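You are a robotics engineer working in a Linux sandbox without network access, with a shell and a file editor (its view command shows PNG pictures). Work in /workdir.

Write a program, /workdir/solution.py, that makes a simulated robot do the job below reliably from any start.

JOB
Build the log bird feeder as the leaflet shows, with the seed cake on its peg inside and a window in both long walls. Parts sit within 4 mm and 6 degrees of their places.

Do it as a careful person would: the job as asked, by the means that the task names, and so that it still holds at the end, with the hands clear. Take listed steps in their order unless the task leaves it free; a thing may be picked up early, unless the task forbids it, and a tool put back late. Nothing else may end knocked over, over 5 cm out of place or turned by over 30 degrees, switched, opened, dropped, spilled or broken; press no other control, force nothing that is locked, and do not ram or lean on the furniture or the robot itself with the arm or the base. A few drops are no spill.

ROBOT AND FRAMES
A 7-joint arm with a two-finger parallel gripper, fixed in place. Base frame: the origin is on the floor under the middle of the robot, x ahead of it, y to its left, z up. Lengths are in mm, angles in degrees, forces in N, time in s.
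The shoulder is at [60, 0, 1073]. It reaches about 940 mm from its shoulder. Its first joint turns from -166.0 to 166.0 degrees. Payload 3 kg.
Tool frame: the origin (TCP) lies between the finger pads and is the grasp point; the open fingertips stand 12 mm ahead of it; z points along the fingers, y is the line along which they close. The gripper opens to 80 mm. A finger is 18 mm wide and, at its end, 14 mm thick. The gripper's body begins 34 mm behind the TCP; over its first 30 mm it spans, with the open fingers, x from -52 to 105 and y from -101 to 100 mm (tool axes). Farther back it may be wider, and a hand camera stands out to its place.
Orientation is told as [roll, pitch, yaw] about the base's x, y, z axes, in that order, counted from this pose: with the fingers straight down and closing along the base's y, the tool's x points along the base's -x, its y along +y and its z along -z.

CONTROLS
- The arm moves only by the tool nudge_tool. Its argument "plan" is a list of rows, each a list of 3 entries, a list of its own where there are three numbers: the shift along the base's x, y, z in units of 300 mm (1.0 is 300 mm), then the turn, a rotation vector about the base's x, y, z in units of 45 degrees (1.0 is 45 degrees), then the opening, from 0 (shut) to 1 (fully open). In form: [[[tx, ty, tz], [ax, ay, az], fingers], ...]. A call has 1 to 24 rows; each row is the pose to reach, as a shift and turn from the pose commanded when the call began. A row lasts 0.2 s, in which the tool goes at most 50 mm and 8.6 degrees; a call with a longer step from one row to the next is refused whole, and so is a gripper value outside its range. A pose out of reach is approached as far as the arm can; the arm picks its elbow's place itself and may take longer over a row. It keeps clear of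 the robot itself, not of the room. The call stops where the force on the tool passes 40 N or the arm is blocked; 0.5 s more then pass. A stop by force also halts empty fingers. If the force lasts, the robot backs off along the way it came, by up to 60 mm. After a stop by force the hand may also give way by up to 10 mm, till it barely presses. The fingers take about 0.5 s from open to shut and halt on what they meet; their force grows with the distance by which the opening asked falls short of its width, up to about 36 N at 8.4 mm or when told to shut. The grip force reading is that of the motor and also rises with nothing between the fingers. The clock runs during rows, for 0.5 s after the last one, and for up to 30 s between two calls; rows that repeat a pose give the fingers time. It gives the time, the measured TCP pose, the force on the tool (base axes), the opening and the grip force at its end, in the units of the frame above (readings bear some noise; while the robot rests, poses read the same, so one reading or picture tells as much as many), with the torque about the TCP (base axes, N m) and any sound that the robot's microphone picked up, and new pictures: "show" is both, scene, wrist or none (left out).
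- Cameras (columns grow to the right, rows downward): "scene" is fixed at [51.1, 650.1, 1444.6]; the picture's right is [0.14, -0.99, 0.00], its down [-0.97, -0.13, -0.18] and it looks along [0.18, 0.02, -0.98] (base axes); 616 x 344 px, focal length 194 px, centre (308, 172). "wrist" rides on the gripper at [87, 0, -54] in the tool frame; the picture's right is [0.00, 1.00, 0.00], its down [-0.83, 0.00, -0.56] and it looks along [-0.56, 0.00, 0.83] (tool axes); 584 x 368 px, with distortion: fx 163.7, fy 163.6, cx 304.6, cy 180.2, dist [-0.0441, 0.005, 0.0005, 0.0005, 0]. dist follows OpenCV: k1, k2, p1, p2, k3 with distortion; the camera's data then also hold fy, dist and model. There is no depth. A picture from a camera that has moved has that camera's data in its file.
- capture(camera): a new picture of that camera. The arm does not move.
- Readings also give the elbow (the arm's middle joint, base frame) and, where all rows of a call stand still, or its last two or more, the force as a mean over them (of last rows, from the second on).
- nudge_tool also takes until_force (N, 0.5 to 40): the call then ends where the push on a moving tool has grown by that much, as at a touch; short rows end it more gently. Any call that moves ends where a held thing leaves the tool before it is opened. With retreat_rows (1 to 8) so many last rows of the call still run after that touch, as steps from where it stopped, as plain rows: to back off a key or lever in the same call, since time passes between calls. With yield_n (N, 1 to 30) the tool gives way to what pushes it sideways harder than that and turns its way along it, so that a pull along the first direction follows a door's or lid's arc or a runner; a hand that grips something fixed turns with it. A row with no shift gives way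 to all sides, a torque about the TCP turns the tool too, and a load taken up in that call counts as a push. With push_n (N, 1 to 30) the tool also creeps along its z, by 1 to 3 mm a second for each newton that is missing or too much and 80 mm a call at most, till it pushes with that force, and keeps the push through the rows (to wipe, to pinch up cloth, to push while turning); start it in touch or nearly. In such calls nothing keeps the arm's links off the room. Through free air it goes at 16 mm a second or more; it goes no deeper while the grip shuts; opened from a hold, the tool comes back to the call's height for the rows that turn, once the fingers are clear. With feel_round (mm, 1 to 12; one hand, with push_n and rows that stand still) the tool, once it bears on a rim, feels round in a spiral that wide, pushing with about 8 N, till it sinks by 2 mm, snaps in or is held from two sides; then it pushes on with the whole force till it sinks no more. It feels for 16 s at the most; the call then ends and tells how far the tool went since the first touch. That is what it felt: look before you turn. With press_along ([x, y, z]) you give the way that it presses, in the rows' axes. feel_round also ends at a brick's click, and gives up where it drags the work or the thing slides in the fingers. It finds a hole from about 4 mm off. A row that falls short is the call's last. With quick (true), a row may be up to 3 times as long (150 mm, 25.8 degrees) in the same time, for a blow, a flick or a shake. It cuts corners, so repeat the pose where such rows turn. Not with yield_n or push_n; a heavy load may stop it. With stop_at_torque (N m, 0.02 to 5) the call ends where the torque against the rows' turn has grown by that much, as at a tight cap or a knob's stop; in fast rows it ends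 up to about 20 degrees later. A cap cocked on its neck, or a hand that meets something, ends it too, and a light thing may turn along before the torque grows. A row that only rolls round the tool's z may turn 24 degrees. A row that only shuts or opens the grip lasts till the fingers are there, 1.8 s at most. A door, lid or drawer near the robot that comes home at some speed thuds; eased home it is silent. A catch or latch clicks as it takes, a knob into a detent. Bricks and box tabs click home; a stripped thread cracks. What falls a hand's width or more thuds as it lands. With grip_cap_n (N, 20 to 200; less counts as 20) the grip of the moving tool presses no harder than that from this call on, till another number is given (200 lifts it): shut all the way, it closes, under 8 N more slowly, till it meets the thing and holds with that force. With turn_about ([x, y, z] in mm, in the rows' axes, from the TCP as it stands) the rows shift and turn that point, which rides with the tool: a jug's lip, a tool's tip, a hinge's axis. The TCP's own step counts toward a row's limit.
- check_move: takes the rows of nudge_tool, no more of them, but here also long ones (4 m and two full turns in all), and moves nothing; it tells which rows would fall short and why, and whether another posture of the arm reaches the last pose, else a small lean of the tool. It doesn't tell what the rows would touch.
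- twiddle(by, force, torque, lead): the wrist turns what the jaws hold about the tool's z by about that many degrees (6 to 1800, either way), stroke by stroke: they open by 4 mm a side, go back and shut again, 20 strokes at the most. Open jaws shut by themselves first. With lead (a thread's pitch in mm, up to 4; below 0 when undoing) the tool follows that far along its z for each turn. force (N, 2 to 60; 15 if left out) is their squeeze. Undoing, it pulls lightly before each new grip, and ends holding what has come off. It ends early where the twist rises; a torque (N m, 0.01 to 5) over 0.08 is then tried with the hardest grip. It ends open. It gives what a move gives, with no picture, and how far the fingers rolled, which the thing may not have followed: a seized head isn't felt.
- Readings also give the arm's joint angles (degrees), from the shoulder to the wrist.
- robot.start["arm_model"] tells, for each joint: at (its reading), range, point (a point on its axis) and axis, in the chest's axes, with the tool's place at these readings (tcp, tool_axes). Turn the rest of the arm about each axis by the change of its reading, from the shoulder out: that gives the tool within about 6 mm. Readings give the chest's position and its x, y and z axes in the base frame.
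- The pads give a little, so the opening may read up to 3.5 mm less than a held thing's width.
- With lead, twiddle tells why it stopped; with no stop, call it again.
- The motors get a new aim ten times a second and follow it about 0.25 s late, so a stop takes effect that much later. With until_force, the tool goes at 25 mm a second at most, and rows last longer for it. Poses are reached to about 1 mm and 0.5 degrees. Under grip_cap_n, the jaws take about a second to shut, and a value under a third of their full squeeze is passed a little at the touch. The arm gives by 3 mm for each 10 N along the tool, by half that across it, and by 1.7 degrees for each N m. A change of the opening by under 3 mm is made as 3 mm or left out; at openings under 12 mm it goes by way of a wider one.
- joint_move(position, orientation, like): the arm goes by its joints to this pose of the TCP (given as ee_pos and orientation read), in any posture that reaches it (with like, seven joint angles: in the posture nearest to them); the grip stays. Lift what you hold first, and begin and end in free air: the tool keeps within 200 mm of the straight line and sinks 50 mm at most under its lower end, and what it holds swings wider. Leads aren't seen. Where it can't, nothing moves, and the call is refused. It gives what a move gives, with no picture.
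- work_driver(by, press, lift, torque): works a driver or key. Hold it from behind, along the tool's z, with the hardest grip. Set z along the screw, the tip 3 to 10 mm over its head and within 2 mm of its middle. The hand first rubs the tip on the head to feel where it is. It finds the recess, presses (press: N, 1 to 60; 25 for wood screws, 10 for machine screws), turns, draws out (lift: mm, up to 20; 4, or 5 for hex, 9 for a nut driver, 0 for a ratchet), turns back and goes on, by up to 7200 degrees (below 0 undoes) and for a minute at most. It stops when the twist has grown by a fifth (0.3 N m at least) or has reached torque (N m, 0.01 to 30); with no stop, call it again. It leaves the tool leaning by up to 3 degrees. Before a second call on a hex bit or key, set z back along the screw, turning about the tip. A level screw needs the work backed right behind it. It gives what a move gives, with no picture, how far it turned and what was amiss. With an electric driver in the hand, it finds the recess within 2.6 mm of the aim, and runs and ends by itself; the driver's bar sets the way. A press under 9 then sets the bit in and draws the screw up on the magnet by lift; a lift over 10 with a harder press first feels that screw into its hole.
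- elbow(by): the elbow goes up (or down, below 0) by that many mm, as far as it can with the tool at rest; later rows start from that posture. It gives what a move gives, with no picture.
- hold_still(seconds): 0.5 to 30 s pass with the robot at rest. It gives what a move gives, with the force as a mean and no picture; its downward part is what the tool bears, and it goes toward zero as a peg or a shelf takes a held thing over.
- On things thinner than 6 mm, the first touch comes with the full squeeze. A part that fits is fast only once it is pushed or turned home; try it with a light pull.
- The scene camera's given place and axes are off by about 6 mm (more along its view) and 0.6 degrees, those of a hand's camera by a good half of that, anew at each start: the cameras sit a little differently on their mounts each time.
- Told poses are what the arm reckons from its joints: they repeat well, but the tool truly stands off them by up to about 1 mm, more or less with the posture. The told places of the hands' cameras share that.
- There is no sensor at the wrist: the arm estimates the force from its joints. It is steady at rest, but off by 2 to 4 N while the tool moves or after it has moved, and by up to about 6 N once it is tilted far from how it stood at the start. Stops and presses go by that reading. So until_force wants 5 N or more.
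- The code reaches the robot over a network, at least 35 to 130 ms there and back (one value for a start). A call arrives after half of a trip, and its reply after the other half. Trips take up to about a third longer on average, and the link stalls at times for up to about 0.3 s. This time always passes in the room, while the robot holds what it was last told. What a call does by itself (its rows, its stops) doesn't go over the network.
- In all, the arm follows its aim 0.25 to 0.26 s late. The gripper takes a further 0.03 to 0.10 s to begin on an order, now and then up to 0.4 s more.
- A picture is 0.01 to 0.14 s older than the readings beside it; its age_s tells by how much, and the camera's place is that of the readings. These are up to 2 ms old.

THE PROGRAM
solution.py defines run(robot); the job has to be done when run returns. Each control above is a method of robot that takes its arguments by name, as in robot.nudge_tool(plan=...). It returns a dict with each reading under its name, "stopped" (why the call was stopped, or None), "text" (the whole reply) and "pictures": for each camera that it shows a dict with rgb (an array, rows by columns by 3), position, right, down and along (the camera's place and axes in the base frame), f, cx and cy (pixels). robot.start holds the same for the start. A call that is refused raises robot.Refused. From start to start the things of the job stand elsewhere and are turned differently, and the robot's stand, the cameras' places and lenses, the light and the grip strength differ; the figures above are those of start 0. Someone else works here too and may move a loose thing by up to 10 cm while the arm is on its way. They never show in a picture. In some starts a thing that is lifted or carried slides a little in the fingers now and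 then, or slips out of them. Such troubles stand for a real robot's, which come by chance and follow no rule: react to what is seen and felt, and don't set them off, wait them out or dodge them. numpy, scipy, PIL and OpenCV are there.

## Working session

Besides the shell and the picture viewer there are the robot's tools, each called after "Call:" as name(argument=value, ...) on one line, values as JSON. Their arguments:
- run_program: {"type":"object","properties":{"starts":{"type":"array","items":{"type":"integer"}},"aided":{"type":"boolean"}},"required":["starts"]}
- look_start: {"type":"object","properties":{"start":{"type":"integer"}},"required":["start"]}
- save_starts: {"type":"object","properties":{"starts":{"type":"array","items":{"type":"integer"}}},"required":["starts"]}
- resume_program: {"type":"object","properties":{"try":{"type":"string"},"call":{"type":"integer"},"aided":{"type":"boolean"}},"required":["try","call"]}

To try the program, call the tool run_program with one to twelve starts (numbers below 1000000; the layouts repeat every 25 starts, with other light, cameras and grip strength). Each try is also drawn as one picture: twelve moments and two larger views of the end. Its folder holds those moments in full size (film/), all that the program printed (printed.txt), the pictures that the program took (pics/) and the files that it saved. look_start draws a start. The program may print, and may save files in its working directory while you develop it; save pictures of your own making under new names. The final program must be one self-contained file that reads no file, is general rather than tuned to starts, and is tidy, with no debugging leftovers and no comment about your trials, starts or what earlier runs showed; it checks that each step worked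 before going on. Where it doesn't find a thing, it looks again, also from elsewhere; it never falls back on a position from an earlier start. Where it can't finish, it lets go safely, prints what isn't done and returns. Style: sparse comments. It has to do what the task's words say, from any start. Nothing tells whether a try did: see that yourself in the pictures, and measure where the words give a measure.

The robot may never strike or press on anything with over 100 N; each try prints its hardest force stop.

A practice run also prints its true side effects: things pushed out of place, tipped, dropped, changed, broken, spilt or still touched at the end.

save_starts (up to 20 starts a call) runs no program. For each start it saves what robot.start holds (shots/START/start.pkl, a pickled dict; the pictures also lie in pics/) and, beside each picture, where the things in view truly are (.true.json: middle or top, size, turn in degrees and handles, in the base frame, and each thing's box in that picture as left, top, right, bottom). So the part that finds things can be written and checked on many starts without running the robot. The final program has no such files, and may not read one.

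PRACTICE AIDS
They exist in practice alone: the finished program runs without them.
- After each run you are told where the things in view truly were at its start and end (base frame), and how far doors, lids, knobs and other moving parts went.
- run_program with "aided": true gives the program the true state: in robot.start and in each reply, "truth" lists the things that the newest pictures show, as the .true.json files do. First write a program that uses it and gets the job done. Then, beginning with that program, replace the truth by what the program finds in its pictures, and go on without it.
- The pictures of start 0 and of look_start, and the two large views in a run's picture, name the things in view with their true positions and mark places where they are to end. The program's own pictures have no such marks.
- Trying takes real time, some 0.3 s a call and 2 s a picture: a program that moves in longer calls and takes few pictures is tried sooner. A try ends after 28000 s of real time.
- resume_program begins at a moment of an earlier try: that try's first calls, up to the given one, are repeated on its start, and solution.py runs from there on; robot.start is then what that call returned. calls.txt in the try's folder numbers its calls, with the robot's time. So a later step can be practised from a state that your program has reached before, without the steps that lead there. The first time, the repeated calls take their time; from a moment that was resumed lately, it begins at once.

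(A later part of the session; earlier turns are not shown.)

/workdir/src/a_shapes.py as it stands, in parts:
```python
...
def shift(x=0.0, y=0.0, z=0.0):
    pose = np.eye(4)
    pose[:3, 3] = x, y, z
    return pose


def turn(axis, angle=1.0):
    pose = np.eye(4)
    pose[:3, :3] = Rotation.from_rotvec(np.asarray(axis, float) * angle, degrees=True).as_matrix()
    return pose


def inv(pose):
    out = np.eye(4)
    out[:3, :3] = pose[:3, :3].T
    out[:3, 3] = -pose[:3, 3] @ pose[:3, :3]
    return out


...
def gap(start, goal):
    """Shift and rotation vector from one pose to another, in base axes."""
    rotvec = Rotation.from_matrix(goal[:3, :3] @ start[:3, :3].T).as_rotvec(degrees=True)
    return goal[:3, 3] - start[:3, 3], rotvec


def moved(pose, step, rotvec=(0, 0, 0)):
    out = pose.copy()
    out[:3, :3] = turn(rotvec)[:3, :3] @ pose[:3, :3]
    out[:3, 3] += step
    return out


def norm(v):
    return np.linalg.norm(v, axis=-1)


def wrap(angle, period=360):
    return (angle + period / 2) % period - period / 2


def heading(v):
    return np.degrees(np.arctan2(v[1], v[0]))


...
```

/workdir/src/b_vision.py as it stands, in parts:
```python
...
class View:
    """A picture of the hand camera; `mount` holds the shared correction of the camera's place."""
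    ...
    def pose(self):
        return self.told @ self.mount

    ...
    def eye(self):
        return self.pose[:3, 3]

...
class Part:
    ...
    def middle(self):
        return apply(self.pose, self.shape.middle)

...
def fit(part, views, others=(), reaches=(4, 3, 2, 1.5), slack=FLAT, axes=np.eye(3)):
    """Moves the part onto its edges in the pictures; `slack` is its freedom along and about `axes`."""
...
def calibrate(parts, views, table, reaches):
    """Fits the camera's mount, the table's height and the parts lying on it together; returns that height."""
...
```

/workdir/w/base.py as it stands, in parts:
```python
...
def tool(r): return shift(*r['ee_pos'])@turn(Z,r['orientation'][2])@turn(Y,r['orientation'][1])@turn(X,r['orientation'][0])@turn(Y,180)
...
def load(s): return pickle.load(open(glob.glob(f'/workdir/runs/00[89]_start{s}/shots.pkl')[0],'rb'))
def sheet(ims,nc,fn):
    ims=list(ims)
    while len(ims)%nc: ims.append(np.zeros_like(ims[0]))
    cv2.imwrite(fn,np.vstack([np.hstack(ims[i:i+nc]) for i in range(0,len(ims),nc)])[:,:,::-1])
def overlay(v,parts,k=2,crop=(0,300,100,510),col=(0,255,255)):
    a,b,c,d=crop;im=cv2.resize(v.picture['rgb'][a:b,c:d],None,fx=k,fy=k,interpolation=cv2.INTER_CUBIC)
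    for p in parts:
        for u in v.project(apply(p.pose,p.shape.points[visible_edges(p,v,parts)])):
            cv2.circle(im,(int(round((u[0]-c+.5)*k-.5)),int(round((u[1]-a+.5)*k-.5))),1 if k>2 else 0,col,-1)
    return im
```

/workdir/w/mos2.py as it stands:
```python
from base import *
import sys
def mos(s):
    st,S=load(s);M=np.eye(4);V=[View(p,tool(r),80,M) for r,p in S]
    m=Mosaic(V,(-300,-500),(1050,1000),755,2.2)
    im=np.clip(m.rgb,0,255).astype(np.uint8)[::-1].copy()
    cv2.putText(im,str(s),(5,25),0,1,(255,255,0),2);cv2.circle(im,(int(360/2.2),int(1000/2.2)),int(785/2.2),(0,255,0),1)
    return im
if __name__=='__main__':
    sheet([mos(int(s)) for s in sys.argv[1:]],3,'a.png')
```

View /workdir/w/a.png

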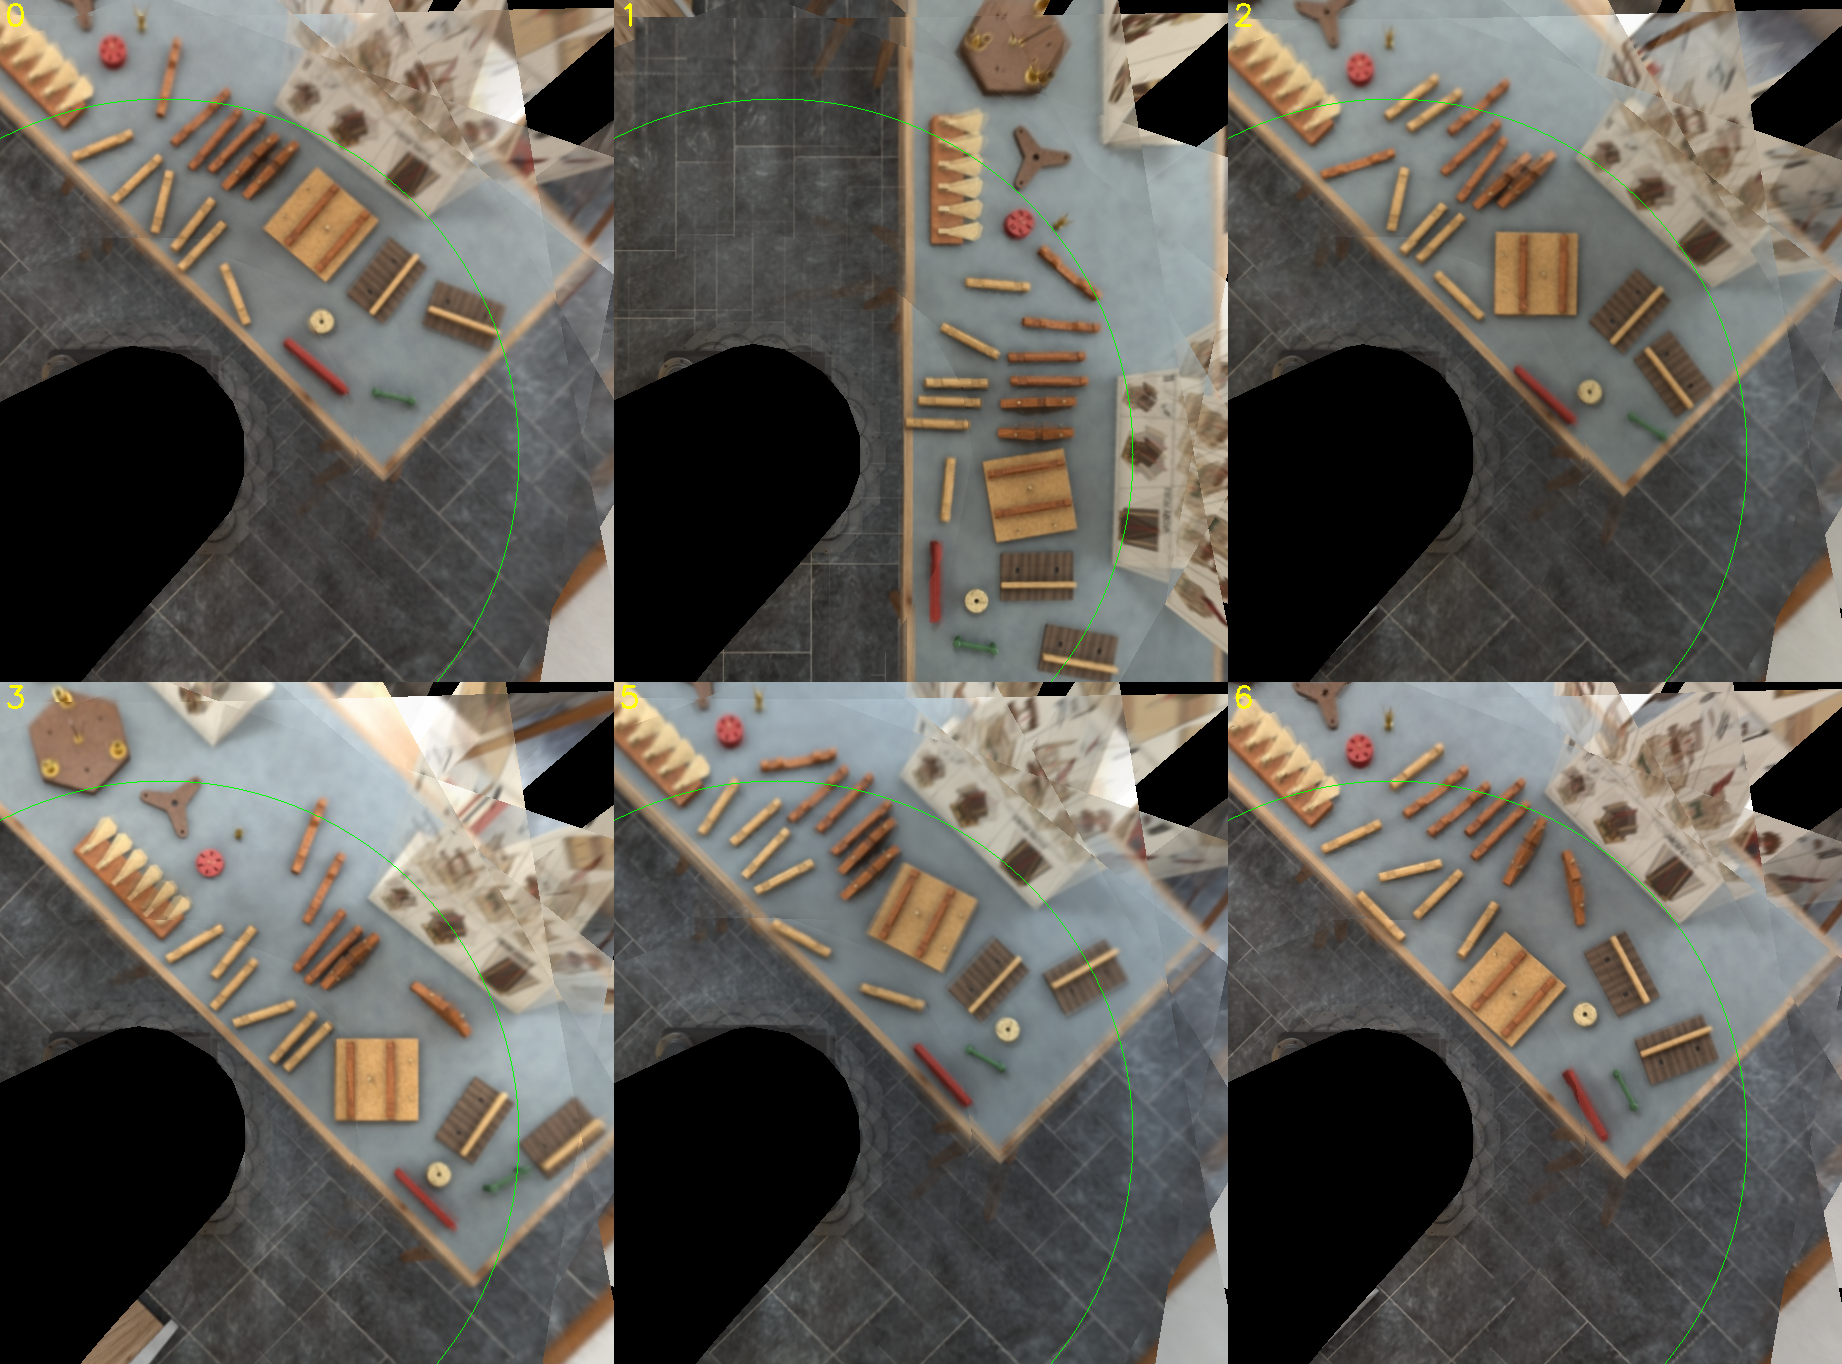

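```bash
cd /workdir; cat > src/c_arm.py <<'E'


# ---------------------------------------------------------------- the arm

class Arm:
    def __init__(self, robot):
        self.robot, self.mount, self.opening = robot, np.eye(4), 80.0
        self.read(robot.start)
        self.aim = self.pose.copy()

    def read(self, reply):
        roll, pitch, yaw = reply["orientation"]
        self.pose = shift(*reply["ee_pos"]) @ turn(Z, yaw) @ turn(Y, pitch) @ turn(X, roll) @ turn(Y, 180)
        self.width, self.force, self.reply = reply["width"], np.array(reply["wrist_force"]), reply

    def rows(self, poses):
        return [[(step / 300).tolist(), (rotvec / 45).tolist(), self.opening / 80]
                for step, rotvec in (gap(self.aim, pose) for pose in poses)]

    def run(self, poses, **options):
        """One call through these poses; False if it was stopped."""
        self.read(self.robot.nudge_tool(plan=self.rows(poses), **options))
        step, rotvec = gap(poses[-1], self.pose)
        stopped = bool(self.reply["stopped"])
        self.aim = self.pose.copy() if stopped or "push_n" in options or norm(step) > 4 or norm(rotvec) > 3 else poses[-1]
        return not stopped

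    def move(self, *goals, pace=45.0, **options):
        poses = []
        for start, goal in zip((self.aim,) + goals, goals):
            step, rotvec = gap(start, goal)
            count = int(np.ceil(max(norm(step) / pace, norm(rotvec) / 8, 1)))
            poses += [moved(start, step * k / count, rotvec * k / count) for k in range(1, count + 1)]
        return all(self.run(poses[k:k + 20], **options) for k in range(0, len(poses), 20))

    def grip(self, opening, **options):
        self.opening = opening
        self.run([self.aim] * 2, **options)

    def look(self):
        return View(self.robot.capture(camera="wrist")["pictures"]["wrist"], self.pose, self.width, self.mount)
E
cat > w/exp1.py <<'E'

import pickle
np.set_printoptions(precision=2,suppress=True,linewidth=200)
def down(p,yaw,pitch=0,roll=0): return shift(*p)@turn(Z,yaw)@turn(Y,pitch)@turn(X,roll)@turn(Y,180)
def run(robot):
    a=Arm(robot);T=[t for t in robot.start['truth']['things']] if isinstance(robot.start['truth'],dict) else robot.start['truth']
    def P(t):
        k={'feeder floor':'floor','seed cake':'cake'}.get(t['name'],t['name']);p=shift(*t['centre'][:2],740)@turn(Z,t['yaw'])
        if k=='floor':p=p@shift(0,15,0)
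        if k=='roof half':p=p@turn(Z,-90)
        if t['tilt']>90:p=p@shift(0,0,24)@turn(X,180)
        return Part(k,p)
    parts=[P(t) for t in T];F=[p for p in parts if p.kind=='floor'][0];true=F.pose.copy()
    c=F.pose[:3,3];az=heading(c);V=[]
    a.move(down([a.pose[0,3],a.pose[1,3],1050],0))
    for dy,pi,h,o in [(0,0,190,0),(0,-20,150,-40),(0,15,130,30),(80,0,140,0),(-80,0,140,0),(0,0,110,30)]:
        a.move(down(c+Z*h,az+dy,pi)@shift(o,0,0));V.append(a.look())
    z=calibrate([F],V,740,(6,5,4,3,2,2,1.5,1.5,1.2,1.2));print('z',z,np.concatenate(gap(np.eye(4),a.mount)),np.concatenate(gap(true,F.pose)))
    L=[p for p in parts if p.kind=='short log' and norm(p.middle[:2]-(217,349))<10][0]
    L.pose[2,3]=z
    g=down(L.middle+Z*4,heading(L.pose[:,0]) if abs(wrap(heading(L.pose[:,0])-az))<90 else heading(L.pose[:,0])+180)
    a.opening=36;a.move(moved(a.aim,Z*60),moved(g,Z*150),moved(g,Z*50));v=a.look();V.append(v);p0=L.pose.copy();fit(L,[v],reaches=(6,4,3,2,1.5));print('log',np.concatenate(gap(p0,L.pose)))
    g=down(L.middle+Z*5,heading(-g[:,0])+wrap(heading(L.pose[:,0])-heading(g[:,0]),180))
    a.move(moved(g,Z*20));a.move(g,pace=8);print(a.force,np.concatenate(gap(g,a.pose)))
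    a.grip(0);print(a.reply['text']);held=inv(a.pose)@L.pose;a.move(moved(g,Z*60),pace=20)
    def inhand():
        v=a.look();V.append(v);L.pose=a.pose@held;fit(L,[v],reaches=(8,6,4,3,2,1.5),slack=(3,1,3,1,3,1),axes=a.pose[:3,:3]);h=inv(a.pose)@L.pose
        print(' in hand',np.concatenate(gap(held,h)),h[:3,3],a.width);return h,v
    held,v=inhand()
    tg=min((F.pose@shift(58,0,16)@turn(Z,s) for s in (90,-90)),key=lambda t:abs(wrap(heading(-(t@inv(held))[:,0])-az)))
    rel=inv(F.pose)@tg
    a.move(moved(tg@inv(held),Z*70));a.move(moved(tg@inv(held),Z*16),pace=15)
    held,v=inhand();p0=F.pose.copy();fit(F,[v],[L],reaches=(3,2,1.5,1.5));print('floor',np.concatenate(gap(p0,F.pose)))
    pickle.dump((V,F.pose,held,rel,a.mount,a.aim),open('s.pkl','wb'))
    tg=F.pose@rel
    def where(): 
        d=inv(tg)@a.pose@held;return np.concatenate(gap(np.eye(4),d))
    for off in [(0,0),(.5,0),(-.5,0),(0,.5),(0,-.5),(1,0),(-1,0),(0,1),(0,-1),(1.5,0),(0,1.5),(2.5,0),(0,2.5)]:
        g=tg@shift(*off,0)@inv(held)
        a.move(moved(g,Z*9),pace=5);w=where();f0=a.force
        a.move(moved(g,-Z*1),pace=2,until_force=10);print(off,w,'->',where(),a.force-f0,a.reply['stopped'])
        a.move(moved(a.aim,Z*10),pace=5)
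    held,v=inhand();p0=F.pose.copy();fit(F,[v],[L],reaches=(3,2,1.5,1.5));print('floor',np.concatenate(gap(p0,F.pose)));tg=F.pose@rel
    for off in [(1.5,0),(0,1.5),(-1.5,-1.5),(2.5,1)]:
        g=tg@shift(*off,0)@inv(held)
        a.move(moved(g,Z*8),pace=5);w=where();f0=a.force;t=a.reply['t']
        a.run([a.aim]*3,push_n=8,feel_round=3);print(off,w,'->',where(),a.force-f0,a.reply['t']-t,a.reply['text'][:400])
        a.move(moved(a.aim,Z*12),pace=5)
        held,v=inhand();p0=F.pose.copy();fit(F,[v],[L],reaches=(3,2,1.5,1.5));print('floor',np.concatenate(gap(p0,F.pose)));tg=F.pose@rel
    pickle.dump((V,F.pose,held,rel,a.mount,a.aim),open('s2.pkl','wb'))
E
cat src/a_shapes.py src/b_vision.py src/c_arm.py w/exp1.py > solution.py
```

```text
(no output)
```

Call:
run_program(starts=[0], aided=true)

```text
start 0: the program crashed; ended at 30 s after 24 calls; force stops 0; side effects: bf short3 is still touched; picture: runs/010_start0/film.png
truly, at the start (base frame, mm): feeder floor middle [406.0, 503.0, 758.0], turned -131.0 degrees; seed cake middle [406.0, 289.0, 752.0], turned -23.0 degrees; short log middle [-73.0, 679.0, 752.0], turned -158.0 degrees; short log middle [3.0, 605.0, 752.0], turned -137.0 degrees; window log middle [73.0, 826.0, 752.0], turned 77.0 degrees; window log middle [143.0, 739.0, 752.0], turned 43.0 degrees; short log middle [58.0, 553.0, 752.0], turned 76.0 degrees; short log middle [217.0, 349.0, 752.0], turned -69.0 degrees; window log middle [175.0, 691.0, 752.0], turned 50.0 degrees; window log middle [222.0, 680.0, 752.0], turned 45.0 degrees; short log middle [126.0, 504.0, 752.0], turned 52.0 degrees; short log middle [146.0, 456.0, 752.0], turned 47.0 degrees; gable middle [253.0, 642.0, 764.0], turned -135.0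 degrees; roof half middle [552.0, 381.0, 750.0], turned -38.0 degrees; gable middle [297.0, 624.0, 764.0], turned 46.0 degrees; roof half middle [725.0, 306.0, 750.0], turned -110.0 degrees
truly, at the end (base frame, mm): feeder floor middle [406.0, 503.0, 758.0], turned -131.0 degrees; seed cake middle [406.0, 289.0, 752.0], turned -23.0 degrees; short log middle [-73.0, 679.0, 752.0], turned -158.0 degrees; short log middle [3.0, 605.0, 752.0], turned -137.0 degrees; window log middle [73.0, 826.0, 752.0], turned 77.0 degrees; window log middle [143.0, 739.0, 752.0], turned 43.0 degrees; short log middle [58.0, 553.0, 752.0], turned 76.0 degrees; short log middle [379.0, 449.0, 784.0], turned -41.0 degrees; window log middle [175.0, 691.0, 752.0], turned 50.0 degrees; window log middle [222.0, 680.0, 752.0], turned 45.0 degrees; short log middle [126.0, 504.0, 752.0], turned 52.0 degrees; short log middle [146.0, 456.0, 752.0], turned 47.0 degrees; gable middle [253.0, 642.0, 764.0], turned -135.0 degrees; roof half middle [552.0, 381.0, 750.0], turned -38.0 degrees; gable middle [297.0, 624.0, 764.0], turned 46.0 degrees; roof half middle [725.0, 306.0, 750.0], turned -110.0 degrees
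z 739.6465124816042 [-3.96 -1.09 -2.09  0.11  0.08  0.22] [-0.15 -1.05 -0.35  0.    0.    0.08]
log [ 0.12 -0.7   0.    0.    0.   -0.09]
[ 0.4 -2.3  0.7] [0.28 0.3  0.15 0.   0.   0.19]
t: 25.9
ee_pos: [217.3, 348.5, 756.7]
orientation: [0.0, 0.0, 111.1]
wrist_force: [0.6, -2.3, 0.7]
mean force: [0.54, -2.33, 0.75]
torque: [0.14, -0.06, 0.1]
width: 17.3
finger_force: 36.2
joint angles: [78.5, 20.7, -6.6, 154.8, 27.1, 5.2, -65.8]
elbow: [107.1, 182.9, 1340.1]
joints allow a turn about the tool's z of: [210.0, -210.0]
chest position: [-0.1, 0.1, 1072.9]
chest axes: [[1.0, 0.0, 0.0], [0.0, 1.0, 0.0], [0.0, 0.0, 1.0]]
 in hand [-0.04  0.18 -0.19 -0.27  0.1  -0.14] [ 0.09  0.43 16.87] 17.3
 in hand [-0.1   0.63 -0.61 -0.17  0.05  0.09] [-0.01  1.06 16.25] 17.3
floor [-0.29  0.37 -0.    0.    0.   -0.13]
Traceback (most recent call last):
  File "solution.py", line 654, in run
    pickle.dump((V,F.pose,held,rel,a.mount,a.aim),open('s.pkl','wb'))
    ~~~~~~~~~~~^^^^^^^^^^^^^^^^^^^^^^^^^^^^^^^^^^^^^^^^^^^^^^^^^^^^^^
_pickle.PicklingError: Can't pickle <class '<run_path>.View'>: import of module '<run_path>' failed
```

```bash
cd /workdir; sed -i 's/pickle.dump((V,/pickle.dump(([(v.picture,v.tool) for v in V],/' w/exp1.py; cat src/a_shapes.py src/b_vision.py src/c_arm.py w/exp1.py > solution.py; ls runs/010_start0 runs/010_start0/pics
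```

```text
runs/010_start0:
calls.txt
film
film.png
pics
printed.txt
s.pkl
solution.py

runs/010_start0/pics:
000_scene.json
000_scene.png
000_wrist.json
000_wrist.png
003_wrist.json
003_wrist.png
006_wrist.json
006_wrist.png
008_wrist.json
008_wrist.png
010_wrist.json
010_wrist.png
014_wrist.json
014_wrist.png
016_wrist.json
016_wrist.png
019_wrist.json
019_wrist.png
024_wrist.json
024_wrist.png
028_wrist.json
028_wrist.png
```

Call:
run_program(starts=[0], aided=true)

```text
start 0: the program ran to its end; ended at 133 s after 80 calls; force stops 0; side effects: bf short3 is still touched; picture: runs/011_start0/film.png
truly, at the start (base frame, mm): feeder floor middle [406.0, 503.0, 758.0], turned -131.0 degrees; seed cake middle [406.0, 289.0, 752.0], turned -23.0 degrees; short log middle [-73.0, 679.0, 752.0], turned -158.0 degrees; short log middle [3.0, 605.0, 752.0], turned -137.0 degrees; window log middle [73.0, 826.0, 752.0], turned 77.0 degrees; window log middle [143.0, 739.0, 752.0], turned 43.0 degrees; short log middle [58.0, 553.0, 752.0], turned 76.0 degrees; short log middle [217.0, 349.0, 752.0], turned -69.0 degrees; window log middle [175.0, 691.0, 752.0], turned 50.0 degrees; window log middle [222.0, 680.0, 752.0], turned 45.0 degrees; short log middle [126.0, 504.0, 752.0], turned 52.0 degrees; short log middle [146.0, 456.0, 752.0], turned 47.0 degrees; gable middle [253.0, 642.0, 764.0], turned -135.0 degrees; roof half middle [552.0, 381.0, 750.0], turned -38.0 degrees; gable middle [297.0, 624.0, 764.0], turned 46.0 degrees; roof half middle [725.0, 306.0, 750.0], turned -110.0 degrees
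truly, at the end (base frame, mm): feeder floor middle [406.0, 510.0, 758.0], turned -132.0 degrees; seed cake middle [406.0, 289.0, 752.0], turned -23.0 degrees; short log middle [-73.0, 679.0, 752.0], turned -158.0 degrees; short log middle [3.0, 605.0, 752.0], turned -137.0 degrees; window log middle [73.0, 826.0, 752.0], turned 77.0 degrees; window log middle [143.0, 739.0, 752.0], turned 43.0 degrees; short log middle [58.0, 553.0, 752.0], turned 76.0 degrees; short log middle [386.0, 450.0, 783.0], turned -42.0 degrees; window log middle [175.0, 691.0, 752.0], turned 50.0 degrees; window log middle [222.0, 680.0, 752.0], turned 45.0 degrees; short log middle [126.0, 504.0, 752.0], turned 52.0 degrees; short log middle [146.0, 456.0, 752.0], turned 47.0 degrees; gable middle [253.0, 642.0, 764.0], turned -135.0 degrees; roof half middle [552.0, 381.0, 750.0], turned -38.0 degrees; gable middle [297.0, 624.0, 764.0], turned 46.0 degrees; roof half middle [725.0, 306.0, 750.0], turned -110.0 degrees
.27 -0.03  0.37 -0.63] [-7.6 -1.7  8.5] 17.60000000000001 t: 94.2
ee_pos: [380.8, 452.1, 772.4]
orientation: [0.0, -0.6, 138.4]
wrist_force: [-7.8, -3.2, 8.2]
mean force: [-0.69, -2.02, 7.35]
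torque: [0.06, -0.18, -0.04]
width: 17.3
finger_force: 35.7
joint angles: [63.0, 32.2, -7.4, 124.3, 11.2, 24.0, -91.9]
elbow: [177.1, 207.1, 1297.1]
joints allow a turn about the tool's z of: [240.0, -160.0]
the tool went since the first touch: [0.4, 3.5, -0.5]
ches
 in hand [-0.09 -0.05 -0.49 -0.06  0.55 -0.04] [-0.21  0.82 16.  ] 17.3
floor [ 0.22  0.22 -0.    0.    0.   -0.09]
(0, 1.5) [ 2.04  2.62  6.45  0.11 -0.28  0.39] -> [ 1.12  3.45  0.55  0.31 -0.38  0.19] [ 0.9  1.5 -1. ] 3.4000000000000057 t: 100.0
ee_pos: [382.7, 451.3, 772.2]
orientation: [-0.4, -0.4, 139.1]
wrist_force: [1.1, 0.4, 1.8]
mean force: [-0.04, -1.7, 6.83]
torque: [-0.1, 0.07, 0.1]
width: 17.3
finger_force: 36.0
joint angles: [62.4, 32.1, -7.0, 124.6, 10.4, 23.4, -92.1]
elbow: [179.1, 206.0, 1297.0]
joints allow a turn about the tool's z of: [240.0, -160.0]
the tool went since the first touch: [-0.3, 1.2, -5.8]
chest p
 in hand [ 0.2   0.32 -0.24 -0.05 -0.26  0.03] [-0.01  1.14 15.76] 17.3
floor [ 0.65  0.51 -0.    0.    0.    0.13]
(-1.5, -1.5) [-1.55 -1.25  8.58  0.26 -0.12  0.03] -> [-7.39  4.4   1.61 -0.44  1.28  0.34] [-1.2  0.1  1.3] 9.700000000000003 t: 112.0
ee_pos: [378.1, 458.3, 773.0]
orientation: [0.3, -1.8, 139.4]
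wrist_force: [-0.9, -1.2, 0.6]
mean force: [-0.3, -2.23, 7.4]
torque: [0.15, -0.13, 0.02]
width: 17.3
finger_force: 36.0
joint angles: [60.1, 32.2, -4.4, 123.6, 10.1, 24.8, -92.2]
elbow: [183.9, 202.9, 1297.0]
joints allow a turn about the tool's z of: [240.0, -160.0]
the tool went since the first touch: [-1.3, 7.6, -5.0]
chest
 in hand [-0.26  0.02 -0.27 -0.    0.13  0.39] [-0.26  1.16 15.49] 17.3
floor [-0.09  0.11  0.    0.    0.   -0.43]
(2.5, 1) [ 1.53  1.69  9.67 -0.05  0.24  0.08] -> [ 4.11  4.18  6.36  0.06  0.34 -1.23] [-0.6 -1.7  3.3] 17.30000000000001 t: 131.8
ee_pos: [386.2, 450.8, 777.5]
orientation: [-0.2, -1.0, 137.8]
wrist_force: [-0.2, 0.7, 5.4]
mean force: [-0.17, -1.31, 7.86]
torque: [0.05, -0.11, 0.2]
width: 17.3
finger_force: 36.2
joint angles: [58.3, 31.3, -3.8, 124.4, 7.1, 24.2, -89.2]
elbow: [188.2, 197.1, 1300.1]
joints allow a turn about the tool's z of: [240.0, -160.0]
the tool went since the first touch: [2.5, -0.6, -2.3]
chest
 in hand [ 0.46 -0.13 -0.27  0.    0.4  -0.48] [ 0.2   1.03 15.22] 17.3
floor [ 0.11  0.66  0.    0.   -0.    0.43]
```

```bash
cd /workdir; sed -n '15,45p' runs/011_start0/printed.txt; cat > w/v1.py <<'E'
from base import *
V,Fp,held,rel,M,aim=pickle.load(open('../runs/011_start0/s.pkl','rb'))
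V=[View(p,t,17.3,M) for p,t in V]
F=Part('floor',Fp)
ims=[]
for v in V[-2:]:
    L=Part('short log',v.tool@held)
    ims+=[overlay(v,[],2,(0,330,60,540)),overlay(v,[F,L],2,(0,330,60,540))]
sheet(ims,2,'a.png')
E
cd w; python3 v1.py
```

```text
chest position: [-0.1, 0.1, 1072.9]
chest axes: [[1.0, 0.0, 0.0], [0.0, 1.0, 0.0], [0.0, 0.0, 1.0]]
 in hand [ 0.12  0.35 -0.38  0.14 -0.    0.11] [-0.23  0.57 16.67] 17.3
 in hand [-0.11  0.54 -0.27 -0.09  0.2  -0.04] [-0.34  1.11 16.4 ] 17.3
floor [-0.54  0.21 -0.    0.    0.   -0.12]
(0, 0) [ 0.01  0.28  9.05 -0.05 -0.2   0.33] -> [ 0.23  0.34  0.85 -0.05 -0.2   0.23] [-2.5 -2.5  4.9] None
(0.5, 0) [ 0.29  0.12  9.05 -0.05 -0.2   0.33] -> [ 0.93  0.29  0.65 -0.05 -0.2   0.23] [-2.  -1.6  4.1] None
(-0.5, 0) [-0.64  0.12  9.25 -0.05 -0.2   0.23] -> [-0.05  0.36  6.45 -0.05 -0.2   0.23] [-0.1 -1.   0.9] stopped in row 5: the force on the tool changed by as much as was asked; the commanded pose now lies on the row's line, as far along as the tool got
(0, 0.5) [ 0.18  0.47  9.35  0.15  0.2  -0.27] -> [ 0.03  0.13  0.75  0.15 -0.1  -0.27] [ 0.6 -0.3  4.3] None
(0, -0.5) [-0.6  -0.61  8.75  0.15  0.2  -0.17] -> [-0.36 -0.31  6.54  0.25 -0.1  -0.27] [ 1.2 -0.1  1. ] stopped in row 5: the force on the tool changed by as much as was asked; the commanded pose now lies on the row's line, as far along as the tool got
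(1, 0) [ 1.17 -0.73  8.85 -0.05  0.2   0.23] -> [ 0.91 -0.21  0.85 -0.05  0.    0.13] [-0.9 -0.5  4.8] None
(-1, 0) [-0.94 -0.61  9.05 -0.15  0.2   0.23] -> [-0.93 -0.22  6.85 -0.05  0.    0.13] [ 0.2 -0.6  1.1] stopped in row 5: the force on the tool changed by as much as was asked; the commanded pose now lies on the row's line, as far along as the tool got
(0, 1) [-0.1   0.5   8.75 -0.05  0.    0.13] -> [ 0.45  0.32  0.75 -0.05  0.    0.13] [-1.2 -1.4  4.5] None
(0, -1) [ 0.25 -1.58  8.65 -0.05  0.    0.13] -> [ 0.27 -1.3   6.65 -0.05  0.    0.13] [-0.5 -0.6  0.2] stopped in row 5: the force on the tool changed by as much as was asked; the commanded pose now lies on the row's line, as far along as the tool got
(1.5, 0) [ 1.69  0.23  8.65 -0.05  0.1   0.13] -> [ 1.29  0.55  6.75 -0.05  0.1   0.13] [-1.   0.5  0.6] stopped in row 5: the force on the tool changed by as much as was asked; the commanded pose now lies on the row's line, as far along as the tool got
(0, 1.5) [-0.57  1.03  9.05 -0.05  0.   -0.37] -> [-0.85  1.05  6.55 -0.05  0.   -0.37] [ 0.1 -0.3  1.8] stopped in row 5: the force on the tool changed by as much as was asked; the commanded pose now lies on the row's line, as far along as the tool got
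(2.5, 0) [ 3.74 -0.26  8.75 -0.05  0.    0.13] -> [ 3.84  0.09  6.65 -0.05  0.    0.13] [ 0.4 -0.1 -0.1] stopped in row 5: the force on the tool changed by as much as was asked; the commanded pose now lies on the row's line, as far along as the tool got
(0, 2.5) [-0.9   2.33  8.75 -0.05  0.    0.13] -> [-0.53  2.52  6.65 -0.05  0.    0.13] [ 0.6 -0.1  1.3] stopped in row 5: the force on the tool changed by as much as was asked; the commanded pose now lies on the row's line, as far along as the tool got
 in hand [ 0.22 -0.23  0.08  0.02  0.13  0.02] [-0.12  0.87 16.48] 17.3
floor [ 0.15  0.3  -0.    0.    0.    0.04]
(1.5, 0) [ 1.71 -0.82  8.07  0.27  0.27 -0.43] -> [-0.89  2.96  0.27 -0.03  0.37 -0.63] [-7.6 -1.7  8.5] 17.60000000000001 t: 94.2
ee_pos: [380.8, 452.1, 772.4]
orientation: [0.0, -0.6, 138.4]
wrist_force: [-7.8, -3.2, 8.2]
mean force: [-0.69, -2.02, 7.35]
torque: [0.06, -0.18, -0.04]
width: 17.3
finger_force: 35.7
joint angles: [63.0, 32.2, -7.4, 124.3, 11.2, 24.0, -91.9]
elbow: [177.1, 207.1, 1297.1]
joints allow a turn about the tool's z of: [240.0, -160.0]
```

View /workdir/w/a.png

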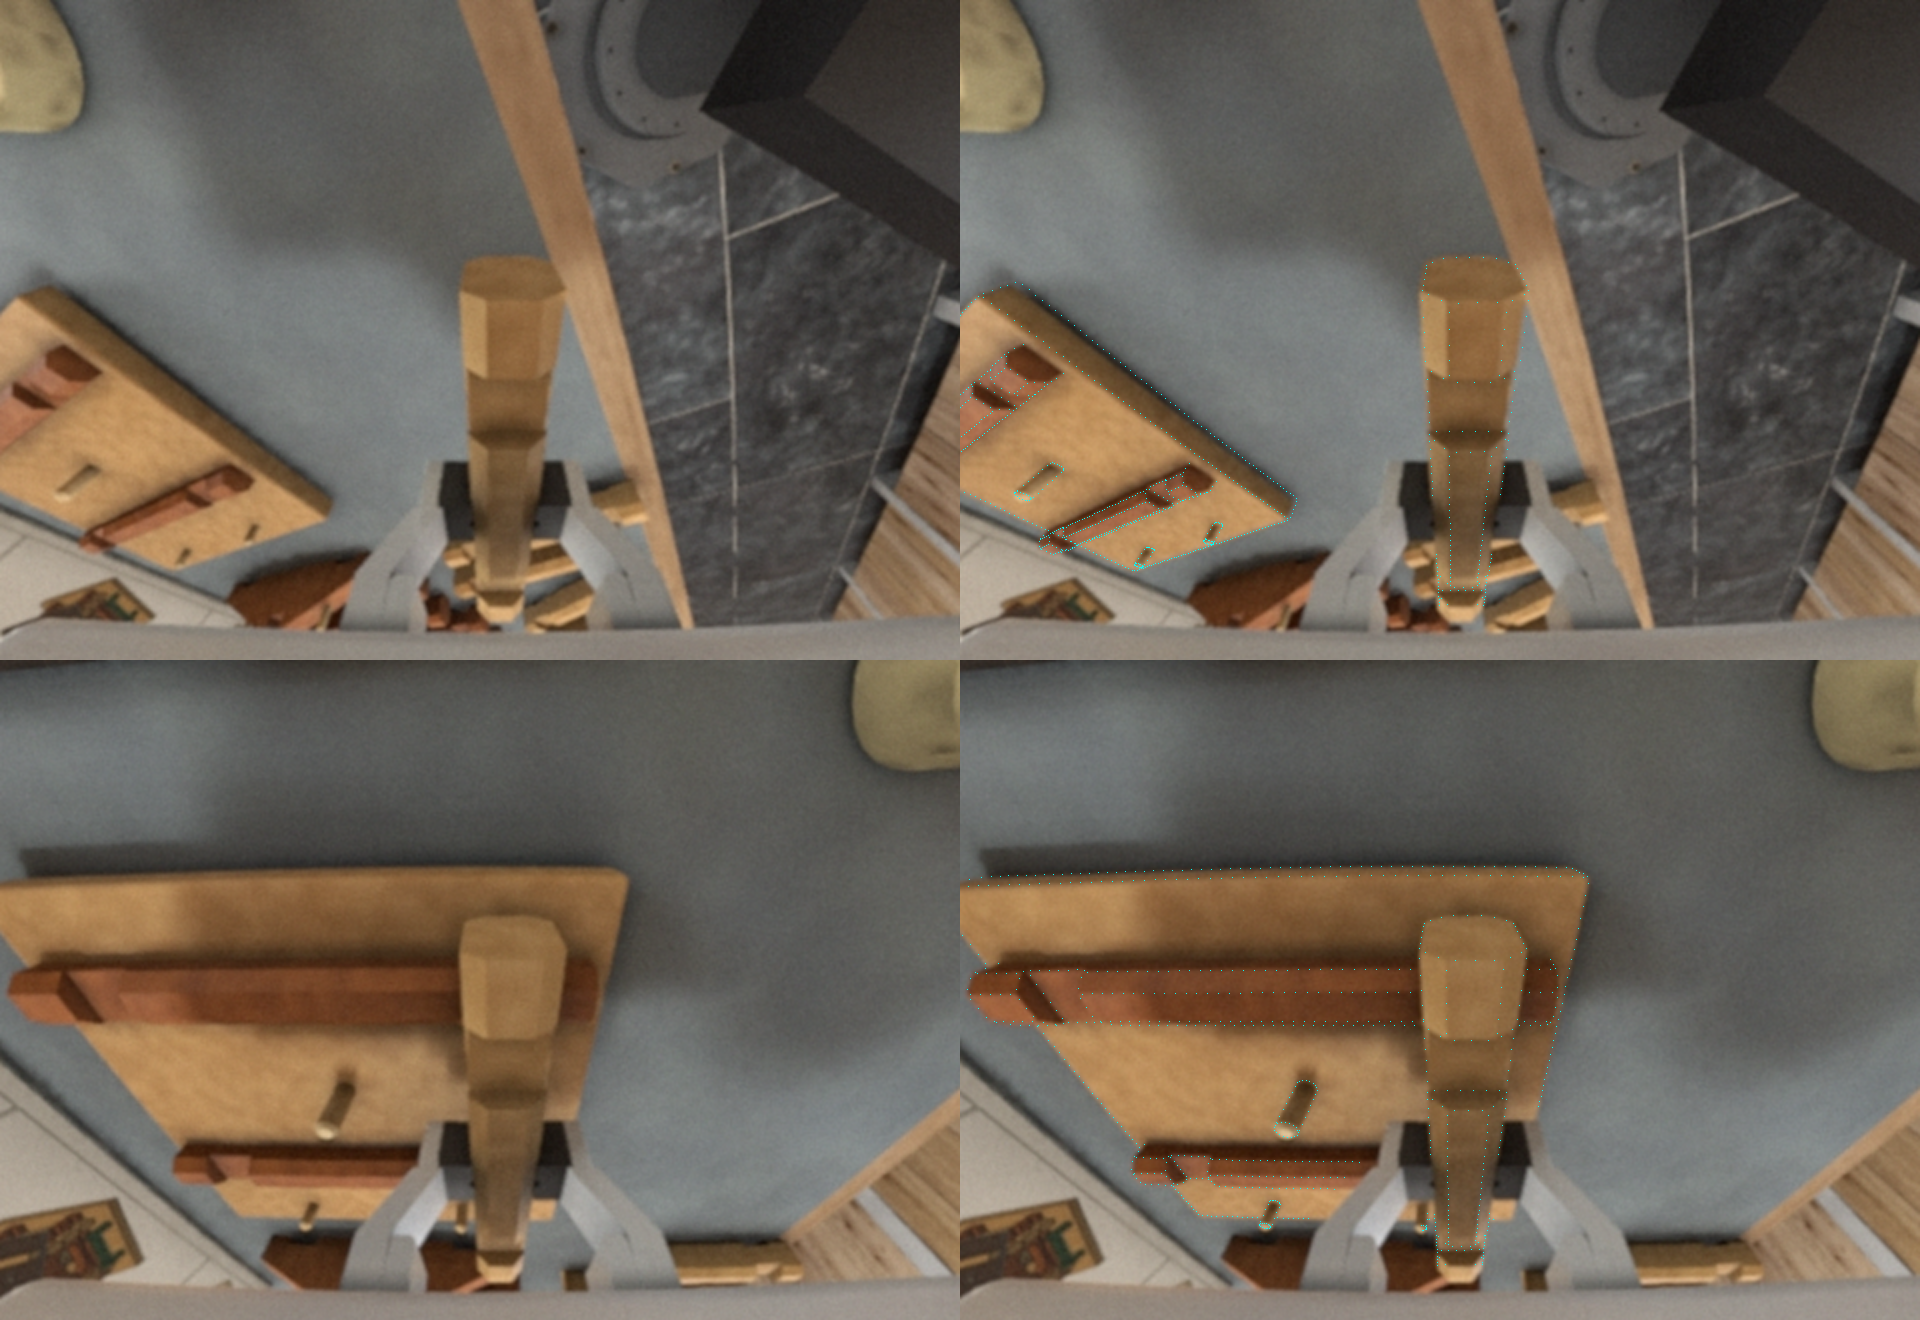

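```bash
cd /workdir/w; cat > v2.py <<'E'
from base import *
V,Fp,held,rel,M,aim=pickle.load(open('../runs/011_start0/s2.pkl','rb'))
V=[View(p,t,17.3,M) for p,t in V]
ref=inv(V[0].tool)@V[0].told
for v in V:
    d=inv(v.tool)@v.told;print(d[:3,3],gap(ref,d)[1],v.picture.get('age_s'),v.tool[:3,3],v.picture['position'])
print(V[0].picture.keys(),V[0].picture['right'])
for v in V[-7:]:
    L=Part('short log',v.tool@held);fit(L,[v],reaches=(3,2,1.5,1.5,1.5),slack=(9,9,9,9,9,9));print(np.concatenate(gap(inv(v.pose)@v.tool@held*0+inv(V[-1].pose)@V[-1].tool@held,inv(v.pose)@L.pose)))
E
python3 v2.py
```

```text
[ 87.62   0.16 -53.19] [0. 0. 0.] 0.028 [418.3 492.5 930.1] [362.  425.6 983.6]
[ 87.97  -0.48 -53.86] [-0.08 -0.01  0.02] 0.022 [442.1 522.1 904.3] [376.9 444.9 925. ]
[ 87.76  -0.58 -53.43] [-0.03  0.05  0.06] 0.017 [398.1 470.6 878.4] [352.6 416.  952.6]
[ 87.05   1.26 -53.15] [-0.05 -0.05  0.11] 0.035 [417.7 493.3 880.1] [472.7 425.7 933.1]
[ 86.41  -0.94 -53.8 ] [-0.04 -0.09 -0.05] 0.034 [417.1 492.8 879.4] [342.3 535.7 933.5]
[ 87.5   -0.   -53.95] [-0.03  0.04  0.09] 0.03 [398.1 469.8 850.1] [341.8 402.7 903.9]
[ 87.25   0.89 -53.45] [-0.    0.06  0.01] 0.017 [217.1 348.7 806.3] [248.  267.  859.6]
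[ 87.45   0.66 -53.65] [-0.04  0.    0.04] 0.023 [216.9 347.6 816.6] [247.3 265.7 870.4]
[ 87.09   1.   -53.65] [-0.14  0.01 -0.05] 0.022 [379.9 448.3 788.2] [445.1 390.7 842. ]
[ 87.26   0.8  -53.55] [-0.11  0.03 -0.04] 0.015 [379.8 451.1 788.9] [445.3 393.3 842.3]
[ 86.84   0.86 -53.66] [-0.12  0.07  0.02] 0.033 [382.6 451.1 781.6] [447.6 392.8 834.5]
[ 87.21   1.15 -53.72] [-0.13 -0.01  0.02] 0.022 [382.3 451.2 784. ] [447.5 392.7 837.1]
[ 86.86   1.09 -53.8 ] [-0.08  0.04 -0.02] 0.03 [378.  458.1 785.3] [444.8 399.9 836.2]
[ 87.24   1.01 -53.83] [-0.05  0.06 -0.03] 0.017 [386.1 449.5 786.5] [450.8 389.6 838.8]
dict_keys(['position', 'right', 'down', 'along', 'f', 'cx', 'cy', 'fy', 'dist', 'model', 'age_s', 'rgb']) [-0.77  0.64  0.  ]
[ 0.   -0.22  0.51 -0.33 -0.21  0.02]
[ 0.02 -0.3   1.   -0.8   0.04  0.14]
[-0.07 -0.31  0.96 -0.75 -0.27 -0.05]
[-0.04 -0.3   0.48 -0.28 -0.03 -0.02]
[-0.04 -0.21  0.49 -0.45 -0.03  0.03]
[ 0.01 -0.11  0.26 -0.37 -0.32  0.34]
[ 0.01 -0.01  0.02  0.01  0.02  0.01]
```

```bash
cd /workdir/w
python3 mos2.py 7 9 10 11 12 16; cp a.png m0.png; python3 mos2.py 17 18 19 21 22 24; cp a.png m1.png
```

```text
(no output)
```

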